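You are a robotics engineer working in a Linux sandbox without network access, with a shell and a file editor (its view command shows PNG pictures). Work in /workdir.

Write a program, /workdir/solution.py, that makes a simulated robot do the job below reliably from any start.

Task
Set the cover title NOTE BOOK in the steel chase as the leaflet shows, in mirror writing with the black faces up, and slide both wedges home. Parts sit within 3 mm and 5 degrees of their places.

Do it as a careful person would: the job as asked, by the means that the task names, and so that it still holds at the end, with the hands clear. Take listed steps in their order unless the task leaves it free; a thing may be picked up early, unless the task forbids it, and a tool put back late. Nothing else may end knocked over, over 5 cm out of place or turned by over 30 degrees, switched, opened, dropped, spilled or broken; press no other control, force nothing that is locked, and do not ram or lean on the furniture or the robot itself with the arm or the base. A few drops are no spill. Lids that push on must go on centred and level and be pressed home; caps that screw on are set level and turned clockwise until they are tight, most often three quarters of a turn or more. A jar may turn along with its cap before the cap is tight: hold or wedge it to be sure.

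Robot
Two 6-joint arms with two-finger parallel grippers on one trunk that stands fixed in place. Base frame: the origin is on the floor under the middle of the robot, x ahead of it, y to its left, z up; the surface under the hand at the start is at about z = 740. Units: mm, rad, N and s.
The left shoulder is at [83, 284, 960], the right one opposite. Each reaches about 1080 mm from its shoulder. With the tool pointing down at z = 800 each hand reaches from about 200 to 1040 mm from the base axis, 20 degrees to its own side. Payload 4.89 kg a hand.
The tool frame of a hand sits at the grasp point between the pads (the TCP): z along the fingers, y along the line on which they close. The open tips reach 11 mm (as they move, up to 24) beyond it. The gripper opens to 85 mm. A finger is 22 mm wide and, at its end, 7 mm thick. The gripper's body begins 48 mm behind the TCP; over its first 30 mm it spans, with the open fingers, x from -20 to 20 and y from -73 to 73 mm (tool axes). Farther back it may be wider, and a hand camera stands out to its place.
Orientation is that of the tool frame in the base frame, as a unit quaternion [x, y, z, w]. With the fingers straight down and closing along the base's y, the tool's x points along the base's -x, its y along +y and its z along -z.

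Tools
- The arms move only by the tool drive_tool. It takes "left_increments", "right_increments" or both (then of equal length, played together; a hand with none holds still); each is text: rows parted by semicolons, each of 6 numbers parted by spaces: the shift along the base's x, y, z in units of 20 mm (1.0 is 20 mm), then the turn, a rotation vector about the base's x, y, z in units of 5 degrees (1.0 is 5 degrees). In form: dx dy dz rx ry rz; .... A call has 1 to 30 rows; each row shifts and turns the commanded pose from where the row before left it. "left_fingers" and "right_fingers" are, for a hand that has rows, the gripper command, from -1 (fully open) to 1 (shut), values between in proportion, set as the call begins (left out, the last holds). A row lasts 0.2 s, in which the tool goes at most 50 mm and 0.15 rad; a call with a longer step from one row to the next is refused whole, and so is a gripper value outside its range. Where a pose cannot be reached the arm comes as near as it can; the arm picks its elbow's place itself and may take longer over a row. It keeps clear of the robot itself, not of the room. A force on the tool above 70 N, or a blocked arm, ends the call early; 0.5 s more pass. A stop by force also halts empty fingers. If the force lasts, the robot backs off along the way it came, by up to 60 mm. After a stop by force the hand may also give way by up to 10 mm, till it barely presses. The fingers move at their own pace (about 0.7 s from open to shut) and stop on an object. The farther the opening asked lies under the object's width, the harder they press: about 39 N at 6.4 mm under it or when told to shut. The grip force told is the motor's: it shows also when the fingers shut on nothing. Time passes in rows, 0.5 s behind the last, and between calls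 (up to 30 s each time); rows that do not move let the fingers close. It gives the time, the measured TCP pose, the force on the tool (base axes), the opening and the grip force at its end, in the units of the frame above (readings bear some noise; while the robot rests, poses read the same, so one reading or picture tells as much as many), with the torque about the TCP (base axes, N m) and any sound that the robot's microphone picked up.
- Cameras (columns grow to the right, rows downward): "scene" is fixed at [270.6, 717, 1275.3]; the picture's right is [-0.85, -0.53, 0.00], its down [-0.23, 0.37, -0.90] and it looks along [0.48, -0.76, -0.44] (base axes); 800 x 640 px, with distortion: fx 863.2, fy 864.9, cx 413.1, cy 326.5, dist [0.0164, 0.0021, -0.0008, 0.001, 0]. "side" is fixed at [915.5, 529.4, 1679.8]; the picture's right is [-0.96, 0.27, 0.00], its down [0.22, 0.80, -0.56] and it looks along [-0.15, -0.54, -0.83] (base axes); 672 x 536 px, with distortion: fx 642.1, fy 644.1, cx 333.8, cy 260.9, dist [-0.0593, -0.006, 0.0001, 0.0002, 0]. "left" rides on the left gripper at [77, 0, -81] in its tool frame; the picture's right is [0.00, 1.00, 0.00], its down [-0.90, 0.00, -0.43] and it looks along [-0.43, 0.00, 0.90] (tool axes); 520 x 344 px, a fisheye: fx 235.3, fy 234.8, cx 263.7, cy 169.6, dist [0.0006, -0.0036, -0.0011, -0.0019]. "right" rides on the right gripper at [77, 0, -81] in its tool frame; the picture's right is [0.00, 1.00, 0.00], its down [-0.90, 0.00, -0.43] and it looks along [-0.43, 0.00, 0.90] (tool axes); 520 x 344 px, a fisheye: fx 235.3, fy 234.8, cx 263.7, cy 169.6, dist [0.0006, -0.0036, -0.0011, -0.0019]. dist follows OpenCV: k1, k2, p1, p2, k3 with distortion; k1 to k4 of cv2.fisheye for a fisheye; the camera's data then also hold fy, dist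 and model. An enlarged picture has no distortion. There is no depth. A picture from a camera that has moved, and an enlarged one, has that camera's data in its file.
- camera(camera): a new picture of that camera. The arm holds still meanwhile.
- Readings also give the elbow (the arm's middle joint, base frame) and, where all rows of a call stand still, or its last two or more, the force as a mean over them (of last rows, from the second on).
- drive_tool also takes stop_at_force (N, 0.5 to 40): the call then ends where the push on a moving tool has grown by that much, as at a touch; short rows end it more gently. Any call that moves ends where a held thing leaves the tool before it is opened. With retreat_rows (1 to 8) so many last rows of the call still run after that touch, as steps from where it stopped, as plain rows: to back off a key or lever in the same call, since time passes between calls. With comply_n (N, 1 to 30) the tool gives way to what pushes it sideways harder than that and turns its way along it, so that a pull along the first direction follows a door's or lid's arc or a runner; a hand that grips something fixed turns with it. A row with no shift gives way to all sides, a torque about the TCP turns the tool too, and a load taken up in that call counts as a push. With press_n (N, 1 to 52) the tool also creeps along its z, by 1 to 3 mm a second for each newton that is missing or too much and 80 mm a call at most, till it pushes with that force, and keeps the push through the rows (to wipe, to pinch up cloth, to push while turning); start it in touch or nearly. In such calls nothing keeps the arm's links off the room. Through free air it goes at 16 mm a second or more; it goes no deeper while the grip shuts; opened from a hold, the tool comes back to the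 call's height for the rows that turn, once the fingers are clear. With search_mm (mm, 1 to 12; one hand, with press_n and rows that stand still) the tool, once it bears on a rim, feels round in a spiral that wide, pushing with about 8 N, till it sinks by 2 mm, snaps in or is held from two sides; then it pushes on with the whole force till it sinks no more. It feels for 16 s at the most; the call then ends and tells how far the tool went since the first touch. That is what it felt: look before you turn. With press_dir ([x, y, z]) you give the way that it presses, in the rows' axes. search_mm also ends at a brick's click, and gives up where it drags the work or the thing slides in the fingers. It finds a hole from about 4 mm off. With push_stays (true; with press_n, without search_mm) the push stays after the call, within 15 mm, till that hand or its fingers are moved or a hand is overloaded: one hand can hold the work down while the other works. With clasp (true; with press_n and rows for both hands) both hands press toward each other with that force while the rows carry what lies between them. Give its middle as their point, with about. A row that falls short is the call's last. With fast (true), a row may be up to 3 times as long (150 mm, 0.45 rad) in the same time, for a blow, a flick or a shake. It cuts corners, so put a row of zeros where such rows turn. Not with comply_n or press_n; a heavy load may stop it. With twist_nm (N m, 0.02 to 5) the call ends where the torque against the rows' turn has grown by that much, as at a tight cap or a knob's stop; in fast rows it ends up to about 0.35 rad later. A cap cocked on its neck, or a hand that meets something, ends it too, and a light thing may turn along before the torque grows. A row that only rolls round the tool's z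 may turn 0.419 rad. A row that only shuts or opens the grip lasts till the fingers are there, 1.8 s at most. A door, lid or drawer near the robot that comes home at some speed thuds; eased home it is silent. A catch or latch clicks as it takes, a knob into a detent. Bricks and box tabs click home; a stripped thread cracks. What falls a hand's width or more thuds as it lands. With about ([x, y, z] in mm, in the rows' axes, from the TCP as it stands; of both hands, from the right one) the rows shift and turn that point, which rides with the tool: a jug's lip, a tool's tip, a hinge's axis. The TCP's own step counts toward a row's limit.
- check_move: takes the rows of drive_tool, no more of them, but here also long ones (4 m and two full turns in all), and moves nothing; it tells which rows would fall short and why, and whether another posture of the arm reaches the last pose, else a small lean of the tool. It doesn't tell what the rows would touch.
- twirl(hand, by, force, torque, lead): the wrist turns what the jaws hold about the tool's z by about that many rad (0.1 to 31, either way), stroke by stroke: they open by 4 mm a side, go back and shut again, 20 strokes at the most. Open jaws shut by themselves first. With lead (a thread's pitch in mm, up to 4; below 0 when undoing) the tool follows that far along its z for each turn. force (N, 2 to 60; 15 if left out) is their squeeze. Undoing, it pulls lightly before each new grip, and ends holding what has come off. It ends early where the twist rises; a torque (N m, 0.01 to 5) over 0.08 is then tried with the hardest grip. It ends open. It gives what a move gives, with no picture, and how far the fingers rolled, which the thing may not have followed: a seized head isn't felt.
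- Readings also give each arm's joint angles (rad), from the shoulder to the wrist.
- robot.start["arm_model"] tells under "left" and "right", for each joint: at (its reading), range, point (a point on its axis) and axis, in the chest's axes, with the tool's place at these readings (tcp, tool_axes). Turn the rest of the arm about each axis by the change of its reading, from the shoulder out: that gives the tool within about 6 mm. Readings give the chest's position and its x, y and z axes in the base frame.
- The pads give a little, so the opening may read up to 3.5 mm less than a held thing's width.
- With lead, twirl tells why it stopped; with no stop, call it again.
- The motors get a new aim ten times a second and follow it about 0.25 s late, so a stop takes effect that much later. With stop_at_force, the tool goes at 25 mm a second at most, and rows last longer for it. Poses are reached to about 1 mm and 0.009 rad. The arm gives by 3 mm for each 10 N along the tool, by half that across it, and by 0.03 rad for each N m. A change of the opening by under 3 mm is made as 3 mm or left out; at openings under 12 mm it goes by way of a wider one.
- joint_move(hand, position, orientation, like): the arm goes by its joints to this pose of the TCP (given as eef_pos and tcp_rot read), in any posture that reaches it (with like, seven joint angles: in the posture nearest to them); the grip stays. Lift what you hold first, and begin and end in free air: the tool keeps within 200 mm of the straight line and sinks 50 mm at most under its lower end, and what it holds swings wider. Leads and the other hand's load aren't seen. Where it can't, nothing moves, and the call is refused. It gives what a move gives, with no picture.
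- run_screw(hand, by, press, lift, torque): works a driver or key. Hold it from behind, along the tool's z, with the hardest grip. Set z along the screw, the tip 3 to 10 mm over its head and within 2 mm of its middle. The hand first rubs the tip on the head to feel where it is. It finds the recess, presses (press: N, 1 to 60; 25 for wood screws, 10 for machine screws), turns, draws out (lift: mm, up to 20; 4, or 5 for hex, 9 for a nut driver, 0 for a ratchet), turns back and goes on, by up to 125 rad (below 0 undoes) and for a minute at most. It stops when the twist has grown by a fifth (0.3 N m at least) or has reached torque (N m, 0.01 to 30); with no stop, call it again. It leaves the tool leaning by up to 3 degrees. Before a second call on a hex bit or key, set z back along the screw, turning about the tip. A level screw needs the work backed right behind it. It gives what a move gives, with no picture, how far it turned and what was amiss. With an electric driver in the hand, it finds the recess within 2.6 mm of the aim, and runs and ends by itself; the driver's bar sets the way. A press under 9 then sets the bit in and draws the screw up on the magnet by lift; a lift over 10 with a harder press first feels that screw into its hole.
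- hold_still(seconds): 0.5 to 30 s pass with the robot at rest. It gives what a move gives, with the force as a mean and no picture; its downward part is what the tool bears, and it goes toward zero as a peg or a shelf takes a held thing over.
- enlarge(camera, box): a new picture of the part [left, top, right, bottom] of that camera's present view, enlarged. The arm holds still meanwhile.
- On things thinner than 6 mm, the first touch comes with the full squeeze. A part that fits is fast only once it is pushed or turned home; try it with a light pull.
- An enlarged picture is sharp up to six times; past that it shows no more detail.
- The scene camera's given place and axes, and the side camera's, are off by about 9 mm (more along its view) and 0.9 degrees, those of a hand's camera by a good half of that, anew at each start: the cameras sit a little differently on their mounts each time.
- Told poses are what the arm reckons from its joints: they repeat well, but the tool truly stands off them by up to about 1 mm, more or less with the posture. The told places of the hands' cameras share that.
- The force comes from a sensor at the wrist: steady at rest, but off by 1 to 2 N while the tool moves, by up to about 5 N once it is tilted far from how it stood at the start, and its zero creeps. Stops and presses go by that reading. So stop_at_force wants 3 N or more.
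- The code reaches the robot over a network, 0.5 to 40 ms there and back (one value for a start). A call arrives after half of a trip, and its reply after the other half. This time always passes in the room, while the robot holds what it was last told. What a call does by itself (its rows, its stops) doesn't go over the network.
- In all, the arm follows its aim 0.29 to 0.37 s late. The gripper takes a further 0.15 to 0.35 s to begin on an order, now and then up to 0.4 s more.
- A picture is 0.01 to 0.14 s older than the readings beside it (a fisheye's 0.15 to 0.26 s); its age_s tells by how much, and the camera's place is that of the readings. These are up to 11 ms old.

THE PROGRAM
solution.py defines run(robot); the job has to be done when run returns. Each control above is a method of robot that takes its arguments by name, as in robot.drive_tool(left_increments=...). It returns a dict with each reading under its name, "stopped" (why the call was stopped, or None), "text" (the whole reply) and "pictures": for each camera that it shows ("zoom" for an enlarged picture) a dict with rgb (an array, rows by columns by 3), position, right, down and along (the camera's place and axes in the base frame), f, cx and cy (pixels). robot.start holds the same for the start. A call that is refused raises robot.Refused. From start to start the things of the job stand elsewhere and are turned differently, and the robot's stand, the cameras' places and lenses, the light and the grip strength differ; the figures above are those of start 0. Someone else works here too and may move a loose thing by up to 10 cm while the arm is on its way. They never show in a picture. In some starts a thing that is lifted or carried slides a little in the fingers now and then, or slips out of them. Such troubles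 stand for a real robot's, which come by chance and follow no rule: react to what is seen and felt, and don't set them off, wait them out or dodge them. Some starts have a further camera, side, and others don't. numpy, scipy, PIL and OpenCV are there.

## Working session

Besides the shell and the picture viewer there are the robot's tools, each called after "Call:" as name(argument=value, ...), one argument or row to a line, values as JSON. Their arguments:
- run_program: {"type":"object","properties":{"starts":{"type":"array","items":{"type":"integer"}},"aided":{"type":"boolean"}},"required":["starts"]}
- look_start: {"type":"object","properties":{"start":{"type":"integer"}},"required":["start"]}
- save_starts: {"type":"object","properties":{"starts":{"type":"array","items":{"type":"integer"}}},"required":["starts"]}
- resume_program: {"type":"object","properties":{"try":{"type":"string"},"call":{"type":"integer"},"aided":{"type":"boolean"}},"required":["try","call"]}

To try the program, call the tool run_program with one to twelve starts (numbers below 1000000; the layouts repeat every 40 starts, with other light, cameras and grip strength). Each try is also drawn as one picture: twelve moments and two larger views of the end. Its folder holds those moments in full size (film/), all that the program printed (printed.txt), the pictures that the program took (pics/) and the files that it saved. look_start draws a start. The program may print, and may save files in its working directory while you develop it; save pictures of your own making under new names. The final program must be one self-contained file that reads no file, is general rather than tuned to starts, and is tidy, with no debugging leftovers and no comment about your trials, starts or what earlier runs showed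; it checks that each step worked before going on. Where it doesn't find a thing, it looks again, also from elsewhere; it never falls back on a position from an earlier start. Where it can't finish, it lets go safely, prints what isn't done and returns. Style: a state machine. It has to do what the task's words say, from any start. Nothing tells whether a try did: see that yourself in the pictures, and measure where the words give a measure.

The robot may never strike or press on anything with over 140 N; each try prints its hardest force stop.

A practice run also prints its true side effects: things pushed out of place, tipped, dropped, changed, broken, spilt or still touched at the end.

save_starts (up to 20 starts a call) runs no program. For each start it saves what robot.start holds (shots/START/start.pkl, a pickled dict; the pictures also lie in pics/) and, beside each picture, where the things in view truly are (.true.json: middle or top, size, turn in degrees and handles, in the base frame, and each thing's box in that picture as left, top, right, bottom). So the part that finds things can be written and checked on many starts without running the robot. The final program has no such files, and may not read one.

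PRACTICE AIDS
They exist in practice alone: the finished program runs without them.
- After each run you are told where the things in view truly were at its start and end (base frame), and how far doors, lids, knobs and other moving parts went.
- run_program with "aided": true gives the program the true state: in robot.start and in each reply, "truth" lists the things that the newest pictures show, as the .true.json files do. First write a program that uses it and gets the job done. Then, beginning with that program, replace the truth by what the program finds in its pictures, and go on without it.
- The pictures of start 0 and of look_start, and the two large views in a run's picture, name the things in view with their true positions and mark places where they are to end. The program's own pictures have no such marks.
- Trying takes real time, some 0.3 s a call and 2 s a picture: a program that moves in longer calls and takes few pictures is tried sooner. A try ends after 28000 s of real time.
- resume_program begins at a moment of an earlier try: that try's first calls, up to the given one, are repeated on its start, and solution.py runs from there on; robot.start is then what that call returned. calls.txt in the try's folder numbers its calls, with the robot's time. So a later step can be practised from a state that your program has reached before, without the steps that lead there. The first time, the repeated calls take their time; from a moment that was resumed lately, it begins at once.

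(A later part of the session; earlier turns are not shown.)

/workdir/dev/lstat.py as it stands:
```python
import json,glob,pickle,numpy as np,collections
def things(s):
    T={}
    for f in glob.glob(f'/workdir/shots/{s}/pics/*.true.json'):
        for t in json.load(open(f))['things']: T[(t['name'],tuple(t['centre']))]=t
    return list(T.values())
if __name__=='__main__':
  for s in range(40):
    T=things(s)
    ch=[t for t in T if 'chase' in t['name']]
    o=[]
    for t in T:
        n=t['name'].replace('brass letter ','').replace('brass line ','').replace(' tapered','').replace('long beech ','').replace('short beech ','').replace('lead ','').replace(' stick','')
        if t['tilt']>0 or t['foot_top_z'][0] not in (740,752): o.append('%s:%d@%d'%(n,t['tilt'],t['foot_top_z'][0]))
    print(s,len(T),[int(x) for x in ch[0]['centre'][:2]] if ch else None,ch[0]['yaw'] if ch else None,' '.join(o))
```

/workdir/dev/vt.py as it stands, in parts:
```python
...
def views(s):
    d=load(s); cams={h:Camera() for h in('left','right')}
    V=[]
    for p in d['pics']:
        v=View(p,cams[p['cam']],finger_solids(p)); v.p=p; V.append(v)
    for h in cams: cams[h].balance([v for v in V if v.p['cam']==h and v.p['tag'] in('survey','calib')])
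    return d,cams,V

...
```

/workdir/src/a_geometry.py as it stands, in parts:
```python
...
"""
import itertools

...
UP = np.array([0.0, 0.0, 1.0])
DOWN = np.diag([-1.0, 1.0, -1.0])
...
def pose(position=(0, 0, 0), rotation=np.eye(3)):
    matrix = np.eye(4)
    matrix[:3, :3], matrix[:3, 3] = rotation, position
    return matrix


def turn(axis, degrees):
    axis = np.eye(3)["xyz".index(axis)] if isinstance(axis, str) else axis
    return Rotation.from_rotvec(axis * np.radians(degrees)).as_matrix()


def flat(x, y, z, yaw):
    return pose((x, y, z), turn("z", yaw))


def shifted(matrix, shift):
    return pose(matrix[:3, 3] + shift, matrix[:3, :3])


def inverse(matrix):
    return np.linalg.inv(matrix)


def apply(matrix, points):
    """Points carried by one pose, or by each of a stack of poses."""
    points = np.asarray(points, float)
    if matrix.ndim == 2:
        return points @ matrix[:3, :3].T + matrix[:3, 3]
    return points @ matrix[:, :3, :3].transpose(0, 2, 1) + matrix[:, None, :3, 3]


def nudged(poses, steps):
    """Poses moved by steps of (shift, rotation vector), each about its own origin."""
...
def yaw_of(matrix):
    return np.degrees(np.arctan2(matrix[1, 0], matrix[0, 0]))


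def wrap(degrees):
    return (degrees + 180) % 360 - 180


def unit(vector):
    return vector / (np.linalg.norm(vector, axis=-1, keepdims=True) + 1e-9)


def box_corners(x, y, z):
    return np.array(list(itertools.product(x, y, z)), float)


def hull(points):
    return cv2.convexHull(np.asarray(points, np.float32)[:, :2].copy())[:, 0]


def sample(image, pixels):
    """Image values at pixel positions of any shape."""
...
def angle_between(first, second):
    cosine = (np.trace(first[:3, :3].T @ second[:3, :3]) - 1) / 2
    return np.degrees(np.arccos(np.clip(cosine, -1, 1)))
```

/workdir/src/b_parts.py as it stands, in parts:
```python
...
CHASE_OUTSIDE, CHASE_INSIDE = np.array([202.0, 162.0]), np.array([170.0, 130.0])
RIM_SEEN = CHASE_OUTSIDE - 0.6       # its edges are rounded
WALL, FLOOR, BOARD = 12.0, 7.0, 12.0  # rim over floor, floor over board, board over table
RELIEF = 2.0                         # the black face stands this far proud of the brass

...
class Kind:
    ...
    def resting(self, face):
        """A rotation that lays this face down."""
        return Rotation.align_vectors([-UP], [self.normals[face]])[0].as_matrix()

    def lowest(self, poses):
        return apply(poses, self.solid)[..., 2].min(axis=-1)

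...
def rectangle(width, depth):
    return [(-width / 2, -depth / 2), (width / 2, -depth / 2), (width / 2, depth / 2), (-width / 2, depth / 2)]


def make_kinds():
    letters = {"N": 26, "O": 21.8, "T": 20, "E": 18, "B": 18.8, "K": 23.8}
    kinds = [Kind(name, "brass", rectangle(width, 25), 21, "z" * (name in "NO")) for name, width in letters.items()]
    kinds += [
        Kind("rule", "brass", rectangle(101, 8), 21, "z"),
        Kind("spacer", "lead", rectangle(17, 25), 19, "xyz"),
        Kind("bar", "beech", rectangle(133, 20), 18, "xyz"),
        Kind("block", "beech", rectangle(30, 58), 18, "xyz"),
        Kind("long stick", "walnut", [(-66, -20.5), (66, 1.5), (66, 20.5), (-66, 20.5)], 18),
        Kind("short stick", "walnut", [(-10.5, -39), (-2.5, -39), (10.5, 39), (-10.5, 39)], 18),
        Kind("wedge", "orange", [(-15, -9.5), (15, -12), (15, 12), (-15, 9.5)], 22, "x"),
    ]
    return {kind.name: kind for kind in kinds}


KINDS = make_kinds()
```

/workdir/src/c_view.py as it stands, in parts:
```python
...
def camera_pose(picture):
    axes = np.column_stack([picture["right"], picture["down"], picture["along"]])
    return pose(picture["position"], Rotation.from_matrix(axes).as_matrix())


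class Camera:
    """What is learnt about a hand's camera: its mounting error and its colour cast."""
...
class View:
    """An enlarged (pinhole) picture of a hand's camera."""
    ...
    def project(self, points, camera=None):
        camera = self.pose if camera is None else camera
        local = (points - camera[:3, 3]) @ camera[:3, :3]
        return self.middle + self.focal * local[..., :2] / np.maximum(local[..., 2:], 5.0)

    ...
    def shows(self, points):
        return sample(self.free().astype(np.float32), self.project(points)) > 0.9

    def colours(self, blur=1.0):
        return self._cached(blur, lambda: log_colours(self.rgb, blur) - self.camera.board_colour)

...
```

```bash
cd /workdir
python3 - <<'E'
import re
p='/workdir/src/a_geometry.py'; s=open(p).read()
s=s.replace('''def shifted(matrix, shift):
    return pose(matrix[:3, 3] + shift, matrix[:3, :3])
''','''def shifted(poses, shift):
    result = np.array(poses)
    result[..., :3, 3] += shift
    return result
''')
s=s.replace('''    return points @ matrix[:, :3, :3].transpose(0, 2, 1) + matrix[:, None, :3, 3]
''','''    return points @ matrix[:, :3, :3].transpose(0, 2, 1) + matrix[:, None, :3, 3]
''')
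s+='''

def distance(first, second):
    return np.linalg.norm(first[:3, 3] - second[:3, 3])


def lean_of(tools):
    """Degrees by which a tool, or each of a stack, is off pointing straight down."""
    return np.degrees(np.arccos(np.clip(-tools[..., 2, 2], -1, 1)))


def along_outline(corners, count):
    """So many points on each side of a closed outline."""
    shares = np.linspace(0, 1, count, endpoint=False)[:, None, None]
    return (corners + shares * (np.roll(corners, -1, axis=0) - corners)).reshape(-1, corners.shape[1])


def depth_inside(outline, point):
    """How far a point lies inside an outline (below 0: outside)."""
    return cv2.pointPolygonTest(hull(outline), (float(point[0]), float(point[1])), True)


def at_height(outline, z):
    return np.column_stack([outline[:, :2], np.full(len(outline), z)])
'''
open(p,'w').write(s)
p='/workdir/src/b_parts.py'; s=open(p).read()
s=s.replace('(-15, 9.5)], 22, "x")','(-15, 9.5)], 20, "x")')
s=s.replace('''    def lowest(self, poses):''','''    def face_down(self, place):
        return int((self.normals @ place[2, :3]).argmin())

    def upright(self, place, within=50):
        return max((place @ s)[2, 2] for s in self.symmetries) > np.cos(np.radians(within))

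    def roofs(self, place):
        """The faces that look upwards."""
        return list(apply(place, self.solid)[np.array(self.FACES)][self.normals @ place[2, :3] > 0.05])

    def lowest(self, poses):''')
s=s.replace('''WALL, FLOOR, BOARD =''','''TABLE = 740.0                        # about; the true height is felt
WALL, FLOOR, BOARD =''')
s+='''

class Slot:
    """The place of a part in the chase, with u to the right and v towards the foot.

    The part is lowered at one of its landings (shifts in u and v, and a turn), slid to the
    left until slack mm are left, let go, and pushed the rest of the way.
    """

    def __init__(self, name, u, v, yaw=0.0, landings=((7, 18, 0), (7, 22, 0)), slack=0.5, way=TO_HEAD):
        self.kind, self.slack, self.way = KINDS[name], slack, way
        self.home = flat(u, -v, self.kind.height / 2, yaw)
        self.landings = [flat(u + du, -v - dv, self.kind.height / 2, yaw + turned) for du, dv, turned in landings]
        self.is_wedge = name == "wedge"
        self.place = None  # where its part was last seen, in the frame of the chase
        self.pushes = 0
        self.jammed = False

    def slid(self, landing):
        """A landing, moved to the left as far as the part goes while it is held."""
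        if self.slack is None:
            return landing
        left = [apply(place, self.kind.corners)[:, 0].min() for place in (self.home, landing)]
        return shifted(landing, [left[0] - left[1], 0, 0])

    def short_of_home(self, way):
        """How far the farthest corner has yet to go this way."""
        return ((apply(self.home, self.kind.corners) - apply(self.place, self.kind.corners)) @ way).max()

    def sits_well(self):
        return distance(self.place, self.home) < 2.4 and angle_between(self.place, self.home) < 4


def make_slots():
    """The forme in the leaflet's order."""
    def line(names, v):
        edges = 30 + np.cumsum([0] + [KINDS[name].size[0] for name in names])
        return [Slot(name, (left + right) / 2, v) for name, left, right in zip(names, edges, edges[1:])]

    taper = np.degrees(np.arctan(2.5 / 30))
    return [
        Slot("bar", 66.5, 10),
        Slot("block", 15, 49),
        *line(["spacer", "E", "T", "O", "N"], 32.5),
        Slot("rule", 80.5, 49, slack=0.8),
        *line(["spacer", "K", "O", "O", "B"], 65.5),
        Slot("short stick", 143.7, 39, landings=[(7, 28, 0), (7, 32, 0)], slack=1.2),
        Slot("long stick", 66, 98.5, landings=[(7, dv, -yaw) for dv in (9, 11, 13) for yaw in (5, 6.5, 8)]),
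        Slot("wedge", 69.5, 119.2, taper, [(du, dv, -taper) for du in (62, 66) for dv in (-3, -5)], None, TO_LEFT),
        Slot("wedge", 159.3, 37.5, -90 - taper, [(du, dv, taper) for du in (-3, -5) for dv in (50, 58)], None),
    ]
'''
s=s.replace('''RELIEF = 2.0  ''','''TO_HEAD, TO_LEFT = np.array([0.0, 1.0, 0.0]), np.array([-1.0, 0.0, 0.0])
RELIEF = 2.0  ''')
open(p,'w').write(s)
E
cat > src/d_site.py <<'E'
# ---------------------------------------------------------------- the work place

def components(mask, least):
    """Pixel coordinates of each patch of a mask that has at least so many pixels."""
    count, labels, stats, _ = cv2.connectedComponentsWithStats(mask.astype(np.uint8))
    return [np.argwhere(labels == i)[:, ::-1] for i in range(1, count) if stats[i, 4] >= least]


def morph(mask, operation, size):
    kernel = cv2.getStructuringElement(cv2.MORPH_ELLIPSE, (size, size))
    return cv2.morphologyEx(mask.astype(np.uint8), operation, kernel) > 0


class Overview:
    """The views laid together into a map from above, as if all lay at one height."""
    ORIGIN, CELL, CELLS = np.array([350.0, -900.0]), 2.0, (460, 750)

    def __init__(self, views, z):
        grid = self.place(np.dstack(np.meshgrid(*map(np.arange, self.CELLS))))
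        grid = np.dstack([grid, np.full(grid.shape[:2], z)])
        self.label = np.full(grid.shape[:2], -1)
        steepest = np.full(grid.shape[:2], 0.3)
        for view in views:
            steep = unit(view.eye - grid)[..., 2] * view.shows(grid)
            shares = np.dstack([view.share(m) for m in MATERIALS[:3]]).astype(np.float32)
            shares = sample(shares, view.project(grid))
            label = np.where(shares.max(axis=2) > 0.5, shares.argmax(axis=2), -1)
            self.label = np.where(steep > steepest, label, self.label)
            steepest = np.maximum(steep, steepest)

    def place(self, cells):
        return self.ORIGIN + self.CELL * cells

    def patches(self, material, area):
        mask = morph(self.label == MATERIALS.index(material), cv2.MORPH_OPEN, 3)
        return [self.place(p) for p in components(mask, area / self.CELL ** 2)]


def spot_chase(views, z):
    """Rough pose of the middle of the chase's rim: the patch of grey that has its size."""
    best, least = None, 45.0
    for patch in Overview(views, z).patches("grey", 9000):
        (x, y), size, yaw = cv2.minAreaRect(hull(patch))
        if size[0] < size[1]:
            size, yaw = size[::-1], yaw + 90
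        misfit = np.abs(np.array(size) - CHASE_OUTSIDE).sum()
        if misfit < least:
            best, least = flat(x, y, z, yaw), misfit
    return best


class Site:
    """The fixed things: the board on the table, the leaflet behind it, the walls."""

    def __init__(self, board, leaflet, table, level):
        self.board, self.leaflet, self.table, self.level = board, leaflet, table, level

    @staticmethod
    def spot(views, level):
        """The site as the views show it, given the height of the board's top; or None."""
        overview = Overview(views, level)
        boards, tables = overview.patches("board", 30000), overview.patches("table", 10000)
        if not boards or not tables:
            return None
        board = np.percentile(max(boards, key=len), (0.4, 99.6), axis=0)
        (_, right), (back, left) = board
        grey = np.concatenate(overview.patches("grey", 2000) + [np.zeros((0, 2))])
        grey = grey[(np.abs(grey[:, 0] - back - 20) < 20) & (grey[:, 1] > right - 50) & (grey[:, 1] < left)]
        if len(grey) < 500:
            return None
        leaflet = np.percentile(grey[:, 0], 2), *np.percentile(grey[:, 1], (0.2, 99.8))
        return Site(box_corners(*board.T, [level])[[0, 1, 3, 2]], leaflet, hull(np.concatenate(tables)), level)

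    def roofs(self):
        """The fixed things as flat pieces of surface; the unknown left of the board counts as tall."""
        def slab(x, y, z):
            return box_corners(x, y, [self.level + z])[[0, 1, 3, 2]]

        foot, right, left = self.leaflet
        back, side = self.table[:, 0].max(), self.table[:, 1].min()
        slope = slab((foot, foot + 140), (right - 4, left + 4), 0)
        slope[2:, 2] += 270
        return [self.board, slope, slab((foot + 140, 1400), (right - 4, left + 4), 270),
                slab((back, 1400), (-1100, 800), 900), slab((200, 1400), (-1100, side), 900),
                slab((350, 1400), (self.board[:, 1].max() + 170, 800), 150)]

    def may_hold_part(self, point):
        """Whether a loose part could lie there: near the board, and not on the leaflet."""
        foot, right, left = self.leaflet
        on_leaflet = point[0] > foot + 3 and right - 25 < point[1] < left + 25
        return depth_inside(self.board, point) > -140 and not on_leaflet


class Terrain:
    """The height of all that is in the way, on a grid of 1 mm, also grown by some margins."""
    ORIGIN, CELLS, MARGINS = np.array([200.0, -1100.0]), np.array([1200, 1900]), (0, 1, 2, 3, 5, 8)

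    def __init__(self, table, roofs):
        self.heights = np.full(self.CELLS, table, np.float32)
        for roof in roofs:
            self._raise(roof)
        self.layers, grown = [], self.heights
        for margin in range(self.MARGINS[-1] + 1):
            if margin in self.MARGINS:
                self.layers.append((margin, grown))
            grown = cv2.dilate(grown, cv2.getStructuringElement((cv2.MORPH_CROSS, cv2.MORPH_RECT)[margin % 2], (3, 3)))

    def _raise(self, roof):
        corners = roof[:, :2] - self.ORIGIN
        low = np.clip(corners.min(axis=0).astype(int), 0, self.CELLS - 1)
        high = np.clip(corners.max(axis=0).astype(int) + 2, low + 1, self.CELLS)
        mask = np.zeros(high - low, np.uint8)
        cv2.fillConvexPoly(mask, np.round((corners - low)[:, ::-1] * 8).astype(np.int32), 1, shift=3)
        a, b, c = np.linalg.lstsq(np.column_stack([corners - low, np.ones(len(roof))]), roof[:, 2], rcond=None)[0]
        x, y = np.ogrid[:mask.shape[0], :mask.shape[1]]
        window = self.heights[low[0]:high[0], low[1]:high[1]]
        window[:] = np.maximum(window, mask * np.clip(a * x + b * y + c, roof[:, 2].min(), roof[:, 2].max()))

    def cells(self, points):
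        cells = np.clip(np.round(points[..., :2] - self.ORIGIN).astype(int), 0, self.CELLS - 1)
        return cells[..., 0] * self.CELLS[1] + cells[..., 1]

    def clearance(self, points):
        """For each set in a stack of sets of points, the margin that it keeps; -1 if it hits something."""
        cells, z = self.cells(points), points[..., 2]
        result, alive = np.full(len(points), -1.0), np.arange(len(points))
        for margin, heights in self.layers:
            alive = alive[(z[alive] >= heights.ravel()[cells[alive]] + 1.2 + 0.5 * margin).all(axis=1)]
            result[alive] = margin
        return result

    def room(self, points, z):
        """How far around each point all is flat at this height."""
        level = (np.abs(self.heights - z) < 0.5).astype(np.uint8)
        return cv2.distanceTransform(level, cv2.DIST_L2, 5).ravel()[self.cells(points)]


def rim_marks(view, rim, reach):
    """Where the outer edge of the rim shows in a view: (points of the rim, normals, pixels)."""
    grey = view.colours()[..., 1] - view.colours()[..., 0]
    corners = at_height(np.array(rectangle(*RIM_SEEN)), 0)
    scale = view.scale(rim[:3, 3])
    offsets = np.arange(-reach * scale - 4, reach * scale + 4.1, 0.5)
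    marks = []
    for start, end in zip(corners, np.roll(corners, -1, axis=0)):
        for share in np.linspace(0.12, 0.88, 7):
            points = start + np.outer(share + np.linspace(-0.05, 0.05, 21), end - start)
            world = apply(rim, points)
            if not view.shows(world).all():
                continue
            pixels = view.project(world)
            along = unit(pixels[-1] - pixels[0])
            normal = np.array([-along[1], along[0]])
            normal *= np.sign(normal @ (pixels[10] - view.project(rim[:3, 3])))
            profile = sample(grey, pixels[:, None] + offsets[:, None] * normal).mean(axis=0)
            drop = np.convolve(profile, [-1] * 4 + [0] + [1] * 4, "valid") / 4
            peak = drop.argmax()
            if drop[peak] > 0.05 and 3 < peak < len(drop) - 4:
                weight = np.maximum(drop[peak - 4:peak + 5] - 0.5 * drop[peak], 0)
                offset = weight @ offsets[peak:peak + 9] / weight.sum()
                marks.append((points[10], normal, pixels[10] + offset * normal))
    return [np.array(column) for column in zip(*marks)]


def fit_rim(views, rim, reaches, calibrate=False, known=False):
    """The rim's pose on its level, or None.

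    With calibrate, the camera's mounting error is fitted too; with known, the given pose is trusted.
    """
    camera, given, error = views[0].camera, rim, views[0].camera.error
    prior = np.array([1.0 if known else 0.0] * 3 + [0.15, 0.15, 0.07] + [0.4] * 3)[:9 if calibrate else 3]
    values = np.zeros(len(prior))

    def place(p):
        return nudged(given, [p[0], p[1], 0, 0, 0, p[2] / 100])[0]

    def mount(p):
        return nudged(np.eye(4), np.append(p[3:6], p[6:] / 200))[0] if calibrate else error

    def misses(p):
        return np.concatenate([((v.project(apply(place(p), points), v.told @ mount(p)) - pixels) * normals).sum(axis=1)
                               / v.scale(rim[:3, 3]) for v, points, normals, pixels in marks])

    def softened(p):
        miss = misses(p)
        return np.append(miss / (1 + (miss / (0.2 * reach)) ** 2) ** 0.25, p * prior)

    for reach in reaches:
        marks = [(v, *m) for v in views for m in [rim_marks(v, rim, reach)] if m]
        if sum(len(m[1]) for m in marks) < 6:
            return None
        values = least_squares(softened, values, x_scale=1.0, diff_step=None).x
        rim, camera.error = place(values), mount(values)
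    good = np.abs(misses(values)) < 1.2
    points = np.concatenate([m[1] for m in marks])[good]
    on_ends = (np.abs(points[:, 0]) > RIM_SEEN[0] / 2 - 1).sum()
    return rim if good.mean() > 0.7 and min(on_ends, len(points) - on_ends) >= 3 else None
E
sed -i 's/least_squares(softened, values, x_scale=1.0, diff_step=None)/least_squares(softened, values)/' src/d_site.py
cat > src/f_arm.py <<'E'
# ---------------------------------------------------------------- the arms

SHOULDERS = {"left": np.array([60.0, 420.0, 960.0]), "right": np.array([60.0, -420.0, 960.0])}
PARKED = {"left": pose((540, 440, 1090), DOWN), "right": pose((540, -470, 1090), DOWN)}
WIDEST = 85.0
FINGER = 22.0


class Trouble(Exception):
    """A step did not go as planned."""


def tip_reach(opening):
    """How far the fingertips stand beyond the TCP; they swing on links."""
    return np.sqrt(57.0 ** 2 - ((opening - 13.5) / 2) ** 2) - 33.7


def finger_thickness(from_tip):
    return min(7 + 0.2 * from_tip, 12.0)


def make_hand():
    """Points on the hand: x, y, z in the tool's frame, and how they follow the shut and the open fingers."""
    rows = []
    for side, x, up in itertools.product((-1, 1), np.linspace(-11, 11, 5), (0, 4, 9, 15, 23, 36)):
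        rows += [(x, side * out * finger_thickness(up), -up, side * (1 - out), side * out, 1) for out in (0, 0.5, 1)]
    rows += [(x, side * 28, -46, 0, side, 1) for side in (-1, 1) for x in (-16, 0, 16)]
    body = [box_corners((-24, 0, 24), np.linspace(-76, 76, 7), (-46, -80)),
            box_corners((62, 100), (-19, 19), (-68, -108)), box_corners((-60,), (-28, 0, 28), (-60, -118))]
    body += [np.column_stack([50 * COMPASS[::4], np.full(10, z)]) for z in (-70, -125, -180)]
    return np.array(rows + [(*point, 0, 0, 0) for point in np.concatenate(body)])


HAND = make_hand()
BALL = 66 * unit(np.array([p for p in box_corners((-1, 0, 1), (-1, 0, 1), (-1, 0)) if p.any()]))


def hand_points(shut, opening):
    """Points of the hand with its fingers anywhere between two openings, or a stack of such."""
    shut, opening = (np.asarray(width, float)[..., None] for width in np.broadcast_arrays(shut, opening))
    y = HAND[:, 1] + (HAND[:, 3] * shut + HAND[:, 4] * opening) / 2
    return np.stack([np.broadcast_to(HAND[:, 0], y.shape), y, HAND[:, 2] + HAND[:, 5] * tip_reach(shut)], axis=-1)


def way_out(tools):
    """The steepest direction in which the open fingers slide off a part."""
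    closing = tools[..., :3, 1]
    return unit(UP - closing * closing[..., 2:])


class Arm:
    """One arm with its hand and camera."""

    def __init__(self, robot, side):
        self.robot, self.side, self.reading = robot, side, robot.start
        self.shoulder = SHOULDERS[side]
        self.lens = robot.start["pictures"][side]
        self.mount = inverse(self.tool) @ camera_pose(self.lens)
        self.camera = Camera()
        self.load = None  # corners of what it holds, in the tool's frame
        self.width = None

    @property
    def tool(self):
        rotation = Rotation.from_quat(self.reading[self.side + "_tcp_rot"]).as_matrix()
        return pose(self.reading[self.side + "_eef_pos"], rotation)

    @property
    def opening(self):
        return float(self.reading[self.side + "_opening"])

    # -- what it can reach

    def bearing(self, points):
        """Direction from the shoulder in degrees, and level distance."""
        out = points - self.shoulder
        return np.degrees(np.arctan2(out[..., 1], out[..., 0])), np.hypot(out[..., 0], out[..., 1])

    def wrist(self, tools):
        """For a stack of tool poses: the joints of the wrist, and the mm of reach left over (below 0: none)."""
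        outward = 1 if self.side == "left" else -1
        along = tools[:, :3, 2]
        last = tools[:, :3, 3] - 242 * along
        bearing, far = self.bearing(last)
        pan = np.radians(bearing) + outward * np.arcsin(134 / np.maximum(far, 135))
        sideways = np.column_stack([-np.sin(pan), np.cos(pan), 0 * pan])
        link = np.cross(along, sideways)
        middle = last - 100 * unit(link)
        first = middle + outward * 134 * sideways
        rolled_over = (tools[:, :3, 0] * unit(link)).sum(axis=1) > np.cos(np.radians(16))
        awkward = rolled_over | (np.linalg.norm(link, axis=1) < 0.35) | (far < 300) | (outward * last[:, 1] < -230)
        spare = 808 - np.linalg.norm(first - self.shoulder, axis=1)
        return np.stack([last, middle, first], axis=1), np.where(awkward, -1000, spare)

    def clearance(self, terrain, tools, points):
        """The margin that these points of the tool and the wrist keep at each pose; -1 if none, or out of reach."""
        joints, spare = self.wrist(tools)
        result, within = np.full(len(tools), -1.0), spare >= 0
        if within.any():
            balls = (joints[within][:, :, None] + BALL).reshape(within.sum(), -1, 3)
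            carried = apply(tools[within], points if points.ndim == 2 else points[within])
            result[within] = terrain.clearance(np.concatenate([carried, balls], axis=1))
        return result

    def drawn_in(self, tool):
        """The pose, moved towards the shoulder if it lies too far out."""
        inward = unit((self.shoulder - tool[:3, 3]) * [1, 1, 0])
        for _ in range(4):
            spare = self.wrist(tool[None])[1][0]
            if -500 < spare < 3:
                tool = shifted(tool, inward * (6 - spare))
        return tool

    # -- moving

    def between(self, start, end, step=35.0):
        """Poses in a line to the end, a row apart, that turn the way on which the wrist does not roll over."""
        leans, headings = [], []
        for tool in (start, end):
            lean = Rotation.align_vectors([tool[:3, 2]], [-UP])[0]
            bearing = self.bearing(tool[:3, 3])[0]
            leans.append(lean.as_rotvec(degrees=True))
            headings.append(bearing + wrap(yaw_of(lean.as_matrix().T @ tool[:3, :3] @ DOWN) - bearing))
        turning = np.linalg.norm(leans[1] - leans[0]) + abs(headings[1] - headings[0])
        count = int(max(distance(start, end) / step, turning / 7.5)) + 1
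        shares = np.arange(1, count + 1)[:, None] / count
        rotations = (Rotation.from_rotvec(leans[0] + shares * (leans[1] - leans[0]), degrees=True)
                     * Rotation.from_rotvec(UP * (headings[0] + shares * (headings[1] - headings[0])), degrees=True))
        positions = start[:3, 3] + shares * (end[:3, 3] - start[:3, 3])
        return np.array([pose(p, r @ DOWN) for p, r in zip(positions, rotations.as_matrix())])

    def through(self, stations, step=35.0):
        ends = [self.tool, *stations]
        legs = [self.between(a, b, step) for a, b in zip(ends, ends[1:]) if not np.allclose(a, b)]
        return np.concatenate(legs or [ends[-1][None]])

    def drive(self, path, opening=None, **options):
        """Takes the tool through these poses, a row each. Tells whether it was stopped."""
        if opening is not None:
            options[self.side + "_fingers"] = float(np.clip(1 - 2 * opening / WIDEST, -1, 1))
        for first in range(0, len(path), 30):
            poses = np.concatenate([[self.tool], path[first:first + 30]])
            turns = Rotation.from_matrix(poses[1:, :3, :3] @ poses[:-1, :3, :3].transpose(0, 2, 1))
            rows = np.hstack([np.diff(poses[:, :3, 3], axis=0) / 20, turns.as_rotvec(degrees=True) / 5]).round(5)
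            options[self.side + "_increments"] = ";".join(" ".join(f"{v + 0:.5f}" for v in row) for row in rows)
            self.reading = self.robot.drive_tool(**options)
            if self.load is not None and self.opening < self.width - 4:
                self.load = None
                raise Trouble("the part slipped out of the fingers")
            if self.reading["stopped"]:
                return True
        return False

    def move(self, *stations, opening=None, step=35.0):
        """Goes through free air, and comes to rest."""
        path = self.through(stations, step)
        stopped = self.drive(np.concatenate([path, path[-1:]]), opening)
        if stopped or distance(self.tool, path[-1]) > 6 or angle_between(self.tool, path[-1]) > 3:
            raise Trouble("the arm did not get there: " + str(self.reading["stopped"]))

    def feel(self, goal, force, slow=10.0):
        """Goes straight on, the last mm slowly, until it meets this force. Tells whether it did."""
        start = self.tool
        rest = distance(start, goal) - slow
        brisk = shifted(goal, unit(start[:3, 3] - goal[:3, 3]) * slow)
        path = [self.between(start, brisk, 4.5), self.between(brisk, goal, 1.2)] if rest > 1 else \
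            [self.between(start, goal, 1.2)]
        return self.drive(np.concatenate(path), stop_at_force=force)

    def fingers(self, opening):
        if opening > 0:
            self.load = None
        self.drive([self.tool], opening)

    def route(self, terrain, goal, level, detours=(), shunned=None):
        """Stations of a short free way to a pose, or None. A load keeps from passing over the shunned outline."""
        points = hand_points(0, WIDEST) if self.load is None else \
            np.concatenate([hand_points(self.width, self.width), self.load])
        best, least = None, np.inf
        for height in (0, 90, 140, 220, 320):
            ends = [self.drawn_in(shifted(p, UP * max(level + height - p[2, 3], 0))) for p in (self.tool, goal)]
            halfway = self.between(*ends, step=1e3)
            halfway = halfway[len(halfway) // 2]
            for detour in (None, *detours):
                aside = [] if detour is None else [pose([*detour[:2], halfway[2, 3]], halfway[:3, :3])]
                stations = [ends[0], *aside, ends[1], goal]
                length = sum(distance(a, b) for a, b in zip([self.tool] + stations, stations))
                if length >= least:
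                    continue
                path = self.through(stations, 12.0)
                if shunned is not None:
                    length += 400 * any(depth_inside(shunned, p) > 0 for p in path[:-1, :3, 3])
                if length < least and self.clearance(terrain, path, points).min() >= 8:
                    best, least = stations, length
        return best

    # -- looking

    def viewpoints(self, terrain, target, away):
        """Free poses of the tool from which the camera sees the target from so far away."""
        bearing = self.bearing(target)[0]
        tools = []
        for lean, heading in itertools.product((0, 16, 32), range(-120, 121, 30)):
            rotation = turn("z", bearing) @ turn("y", -lean) @ turn("z", heading) @ DOWN
            for across, down in itertools.product((-0.4, 0, 0.4), (-0.25, -0.08, 0.1)):
                seen = apply(self.mount, away * unit(np.array([across, down, 1])))
                tools.append(pose(target - rotation @ seen, rotation))
        tools = np.array(tools)
        eyes = apply(tools, self.mount[None, :3, 3])
        sight = target + np.linspace(0.3, 1, 8)[:, None] * (eyes - target)
        free = self.clearance(terrain, shifted(tools, -10 * UP), hand_points(0, WIDEST)) >= 8
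        return tools[free & (terrain.clearance(sight) >= 5) & (self.wrist(tools)[1] > 5)]

    def look(self, target, radius):
        """An enlarged picture of what lies within the radius of a point."""
        local = apply(inverse(self.tool @ self.mount), target)
        off_axis = np.arctan2(np.hypot(*local[:2]), local[2])
        middle = np.array([self.lens["cx"], self.lens["cy"]]) + self.lens["f"] * off_axis * unit(local[:2])
        half = self.lens["f"] * np.arctan(radius / np.linalg.norm(local))
        size = np.array(self.lens["rgb"].shape[1::-1]) - 1
        box = np.concatenate([np.clip(middle - half, 0, size - 40), np.clip(middle + half, 40, size)])
        reply = self.robot.enlarge(camera=self.side, box=[round(edge) for edge in box])
        inner, tip = self.opening / 2 - 1, tip_reach(self.opening)
        hand = [box_corners((-12, 12), (s * inner, s * (inner + 14)), (tip - 42, tip + 1)) for s in (-1, 1)]
        hand += [box_corners((-16, 16), (s * (inner - 6), s * 73), (-78, tip - 37)) for s in (-1, 1)]
        hand += [] if self.load is None else [self.load]
        return View(reply["pictures"]["zoom"], self.camera, [apply(self.tool, solid) for solid in hand])
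E
cat > src/g_grips.py <<'E'
# ---------------------------------------------------------------- planning grips

OPPOSITE_FACES = ((0, 1), (2, 4), (3, 5))
STEEPEST = 62.0  # degrees that the tool may lean


class Grips:
    """Ways to hold a part: tool poses in the part's frame, widths, and how good each is."""

    def __init__(self, tools, widths, merits):
        self.tools, self.widths, self.merits = tools, widths, merits

    def __getitem__(self, chosen):
        return Grips(self.tools[chosen], self.widths[chosen], self.merits[chosen])

    def __len__(self):
        return len(self.widths)


def grips_between(kind, first, second):
    """The grips with the pads on these two faces, at every pitch and depth."""
    closing = unit(kind.normals[first] - kind.normals[second])
    forward = np.eye(3)[0 if first == 0 else 2]
    plane = np.array([forward, np.cross(closing, forward)])
    faces = kind.solid[np.array(kind.FACES)[[first, second]]]
    shared = cv2.intersectConvexConvex(*(hull(face @ plane.T) for face in faces))[1][:, 0]
    low, high = shared.min(axis=0), shared.max(axis=0)
    spots = box_corners(*(np.arange(a + 0.75, b, 1.5) for a, b in zip(low, high)), [0])[:, :2]
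    spots = spots[[depth_inside(shared, spot) > 0 for spot in spots]]
    sides = [(face[0] - spots @ plane) @ normal / (closing @ normal)
             for face, normal in zip(faces, kind.normals[[first, second]])]
    tips = box_corners(*(np.linspace(a - 4, b + 4, 15 if b - a < 40 else 23) for a, b in zip(low, high)), [0])[:, :2]
    tools, widths, merits = [], [], []
    for pitch in np.radians(np.arange(0, 360, 15)):
        along = np.array([np.cos(pitch), np.sin(pitch)])
        offsets = spots - tips[:, None]
        under = (np.abs(offsets @ along + 17) < 17) & (np.abs(offsets @ [-along[1], along[0]]) < FINGER / 2)
        for tip, covered in zip(tips, under):
            area = covered.sum() * 1.5 ** 2
            if area < 35:
                continue
            width, middle = (sides[0] - sides[1])[covered].max(), (sides[0] + sides[1])[covered].mean() / 2
            if width > WIDEST - 15:
                continue
            z = along @ plane
            position = tip @ plane + middle * closing - tip_reach(width) * z
            if ((kind.solid - position) @ z).min() < -42:
                continue
            lever = np.linalg.norm(spots[covered].mean(axis=0))
            for y in (closing, -closing):
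                tools.append(pose(position, np.column_stack([np.cross(y, z), y, z])))
                widths.append(width)
                merits.append(1.5 * np.sqrt(min(area / 260, 1)) - 0.012 * lever - 0.003 * width)
    return tools, widths, merits


@functools.cache
def grips_of(kind):
    columns = zip(*(grips_between(kind, *pair) for pair in OPPOSITE_FACES))
    return Grips(*(np.array(sum(column, [])) for column in columns))


@functools.cache
def turnovers(kind):
    """For each face: the faces that one grip can turn it onto, and how many such turns the part is from upright."""
    def can_turn(a, b):
        axis = np.cross(kind.normals[a], kind.normals[b])
        return np.linalg.norm(axis) > 0.9 and np.ptp(kind.solid @ unit(axis)) < WIDEST - 15

    onto = [[b for b in range(6) if can_turn(a, b)] for a in range(6)]
    steps = [0 if kind.upright(pose(rotation=kind.resting(face))) else 9 for face in range(6)]
    for _ in range(4):
        steps = [min([steps[a]] + [steps[b] + 1 for b in onto[a]]) for a in range(6)]
    return onto, steps


def ways_to_pick(arm, terrain, part, grips):
    """Of these grips the ones that get at the part, their merits counting the room; and the openings to come with."""
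    tools = part.place @ grips.tools
    spare = np.minimum(*(arm.wrist(shifted(tools, rise * UP))[1] for rise in (0, 30)))
    tips = apply(tools, hand_points(grips.widths, grips.widths)[:, HAND[:, 2] == 0][:, :30])
    possible = (lean_of(tools) < STEEPEST) & (spare >= 0) & (terrain.clearance(tips) >= 0)
    grips, tools, spare = grips[possible], tools[possible], spare[possible]
    rooms = []
    for gap in (7.0, 4.0):
        points = hand_points(grips.widths, grips.widths + 2 * gap)
        clear = [arm.clearance(terrain, shifted(tools, rise * way_out(tools)), points) for rise in (0, 18)]
        rooms.append(np.minimum(np.minimum(*clear), gap - 2))
    room = np.maximum(*rooms)
    grips.merits = grips.merits + 0.45 * np.sqrt(np.maximum(room, 0)) - 0.008 * lean_of(tools) \
        + 0.01 * np.minimum(spare, 25)
    openings = grips.widths + np.where(rooms[0] >= rooms[1], 14, 8)
    return grips[room >= 0], openings[room >= 0]


def ways_to_land(arm, terrain, chase, slot, grips):
    """Yields (index of grip, merit, pose of the part as it lands, pose after the slide) for setting it in the chase."""
    kind = slot.kind
    underside = along_outline(kind.corners[4:], 14) + 6 * UP
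    for landing, twin in itertools.product(slot.landings, kind.symmetries):
        places = chase @ landing @ twin, chase @ slot.slid(landing) @ twin
        chosen = np.flatnonzero(lean_of(places[0] @ grips.tools) < (8 if len(grips) > 1 else 25))
        own_room = terrain.clearance(apply(chase @ landing, underside)[None])[0]
        if own_room < 0 or not len(chosen):
            continue
        some = grips[chosen]
        points = hand_points(some.widths, some.widths + RELEASE)
        down, slid = (arm.clearance(terrain, place @ some.tools, points) for place in places)
        merits = some.merits + 0.35 * np.sqrt(np.clip(np.minimum(down, own_room), 0, 3)) \
            + 0.35 * np.sqrt(np.clip(slid, 0, 2)) - 0.8 * (slid < 0)
        for index, merit in zip(chosen[down >= 0], merits[down >= 0]):
            yield index, merit, *places


def way_to_rest(arm, terrain, kind, face, grips, spots):
    """The best (index of grip, pose of the part) for laying it on this face at one of these spots, or None."""
    rest = pose(rotation=kind.resting(face))
    rest = shifted(rest, -kind.lowest(rest) * UP)
    tools = rest @ grips.tools
    lowest = apply(tools, hand_points(grips.widths, grips.widths + 10))[..., 2].min(axis=1)
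    merits = grips.merits + 0.3 * np.sqrt(np.clip(lowest - 1.5, 0, 4)) - 0.008 * lean_of(tools)
    order = [i for i in np.argsort(-merits) if lowest[i] > 2 and lean_of(tools[i]) < STEEPEST]
    by_attitude = {tuple(tools[i, :3, :3].round(1).ravel()): i for i in order[::-1]}
    onto, steps = turnovers(kind)
    next_axis = np.cross(kind.normals[face], kind.normals[min(onto[face], key=steps.__getitem__)])
    for index in sorted(by_attitude.values(), key=lambda i: -merits[i]):
        places = np.array([flat(*spot, yaw) @ rest for spot in spots for yaw in range(0, 360, 15)])
        tools = places @ grips.tools[index]
        points = hand_points(grips.widths[index], grips.widths[index] + 10)
        free = np.minimum(arm.clearance(terrain, tools, points), arm.clearance(terrain, shifted(tools, 10 * UP), points) - 8)
        free = (free >= 0) & (arm.wrist(shifted(tools, 50 * UP))[1] > 10)
        cost = np.repeat(np.arange(len(spots)), 24) * 0.15 + 0.5 * tools[:, 0, 0] + 0.5 * np.abs(tools[:, 0, 2])
        cost += (steps[face] > 0) * 2 * np.abs(places[:, 1, :3] @ next_axis)
        if free.any():
            return index, places[np.where(free, cost, np.inf).argmin()]
    return None


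def way_to_push(arm, terrain, chase, slot, way):
    """Where the shut fingers begin and end a push of the slot's part, and how far it has to go; or None.

    They push with their narrow, upright sides, as low as they can so that the part does not tip.
    """
    across = np.cross(UP, way)
    outline = along_outline(apply(slot.place, slot.kind.corners[4:]), 60)
    travel, middle = slot.short_of_home(way), slot.place[:3, 3] @ across
    options = []
    for height, offset, heading in itertools.product((3.0, WALL + 2.3), np.arange(-12, 12.1, 1.0), (0, 180)):
        aside = np.abs(outline @ across - middle - offset)
        behind = outline[aside < 7] @ way
        bearing = outline[aside < 7][behind < behind.min() + 3] @ across if len(behind) else [0]
        if np.ptp(bearing) < 3.5 or height > 0.8 * np.ptp(outline @ way) and height > WALL:
            continue
        start = ((outline[aside < 11] @ way).min() - FINGER / 2 - 3.5) * way + (middle + offset) * across
        rotation = turn("z", heading + np.degrees(np.arctan2(way[1], way[0]))) @ DOWN
        length = 3.5 + (min(travel, 20) if height > WALL else travel)
        options.append((chase @ pose(start + (height + tip_reach(0)) * UP, rotation), length,
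                        -0.08 * abs(offset) - 1.5 * (height > WALL)))
    if not options:
        return None
    starts, lengths, merits = map(np.array, zip(*options))
    direction = chase[:3, :3] @ way
    room = np.min([arm.clearance(terrain, shifted(starts, np.outer(share * (lengths - 4), direction)), hand_points(0, 0))
                   for share in (0, 0.5, 1)], axis=0)
    merits += 0.5 * np.sqrt(np.clip(room, 0, 2)) + 0.002 * starts[:, :3, 0] @ arm.tool[:3, 0] * 100
    if room.max() < 0:
        return None
    best = np.where(room >= 0, merits, -np.inf).argmax()
    return starts[best], shifted(starts[best], direction * lengths[best]), lengths[best] >= travel
E
sed -i 's/^import itertools/import functools\nimport itertools/' src/a_geometry.py
sed -i 's/^FINGER = 22.0/FINGER = 22.0\nRELEASE = 5.0  # how much wider than a part the fingers open to leave it in the chase/' src/f_arm.py
sed -i 's/0.002 \* starts\[:, :3, 0\] @ arm.tool\[:3, 0\] \* 100/0.2 * starts[:, :3, 0] @ arm.tool[:3, 0]/' src/g_grips.py
```

```text
(no output)
```

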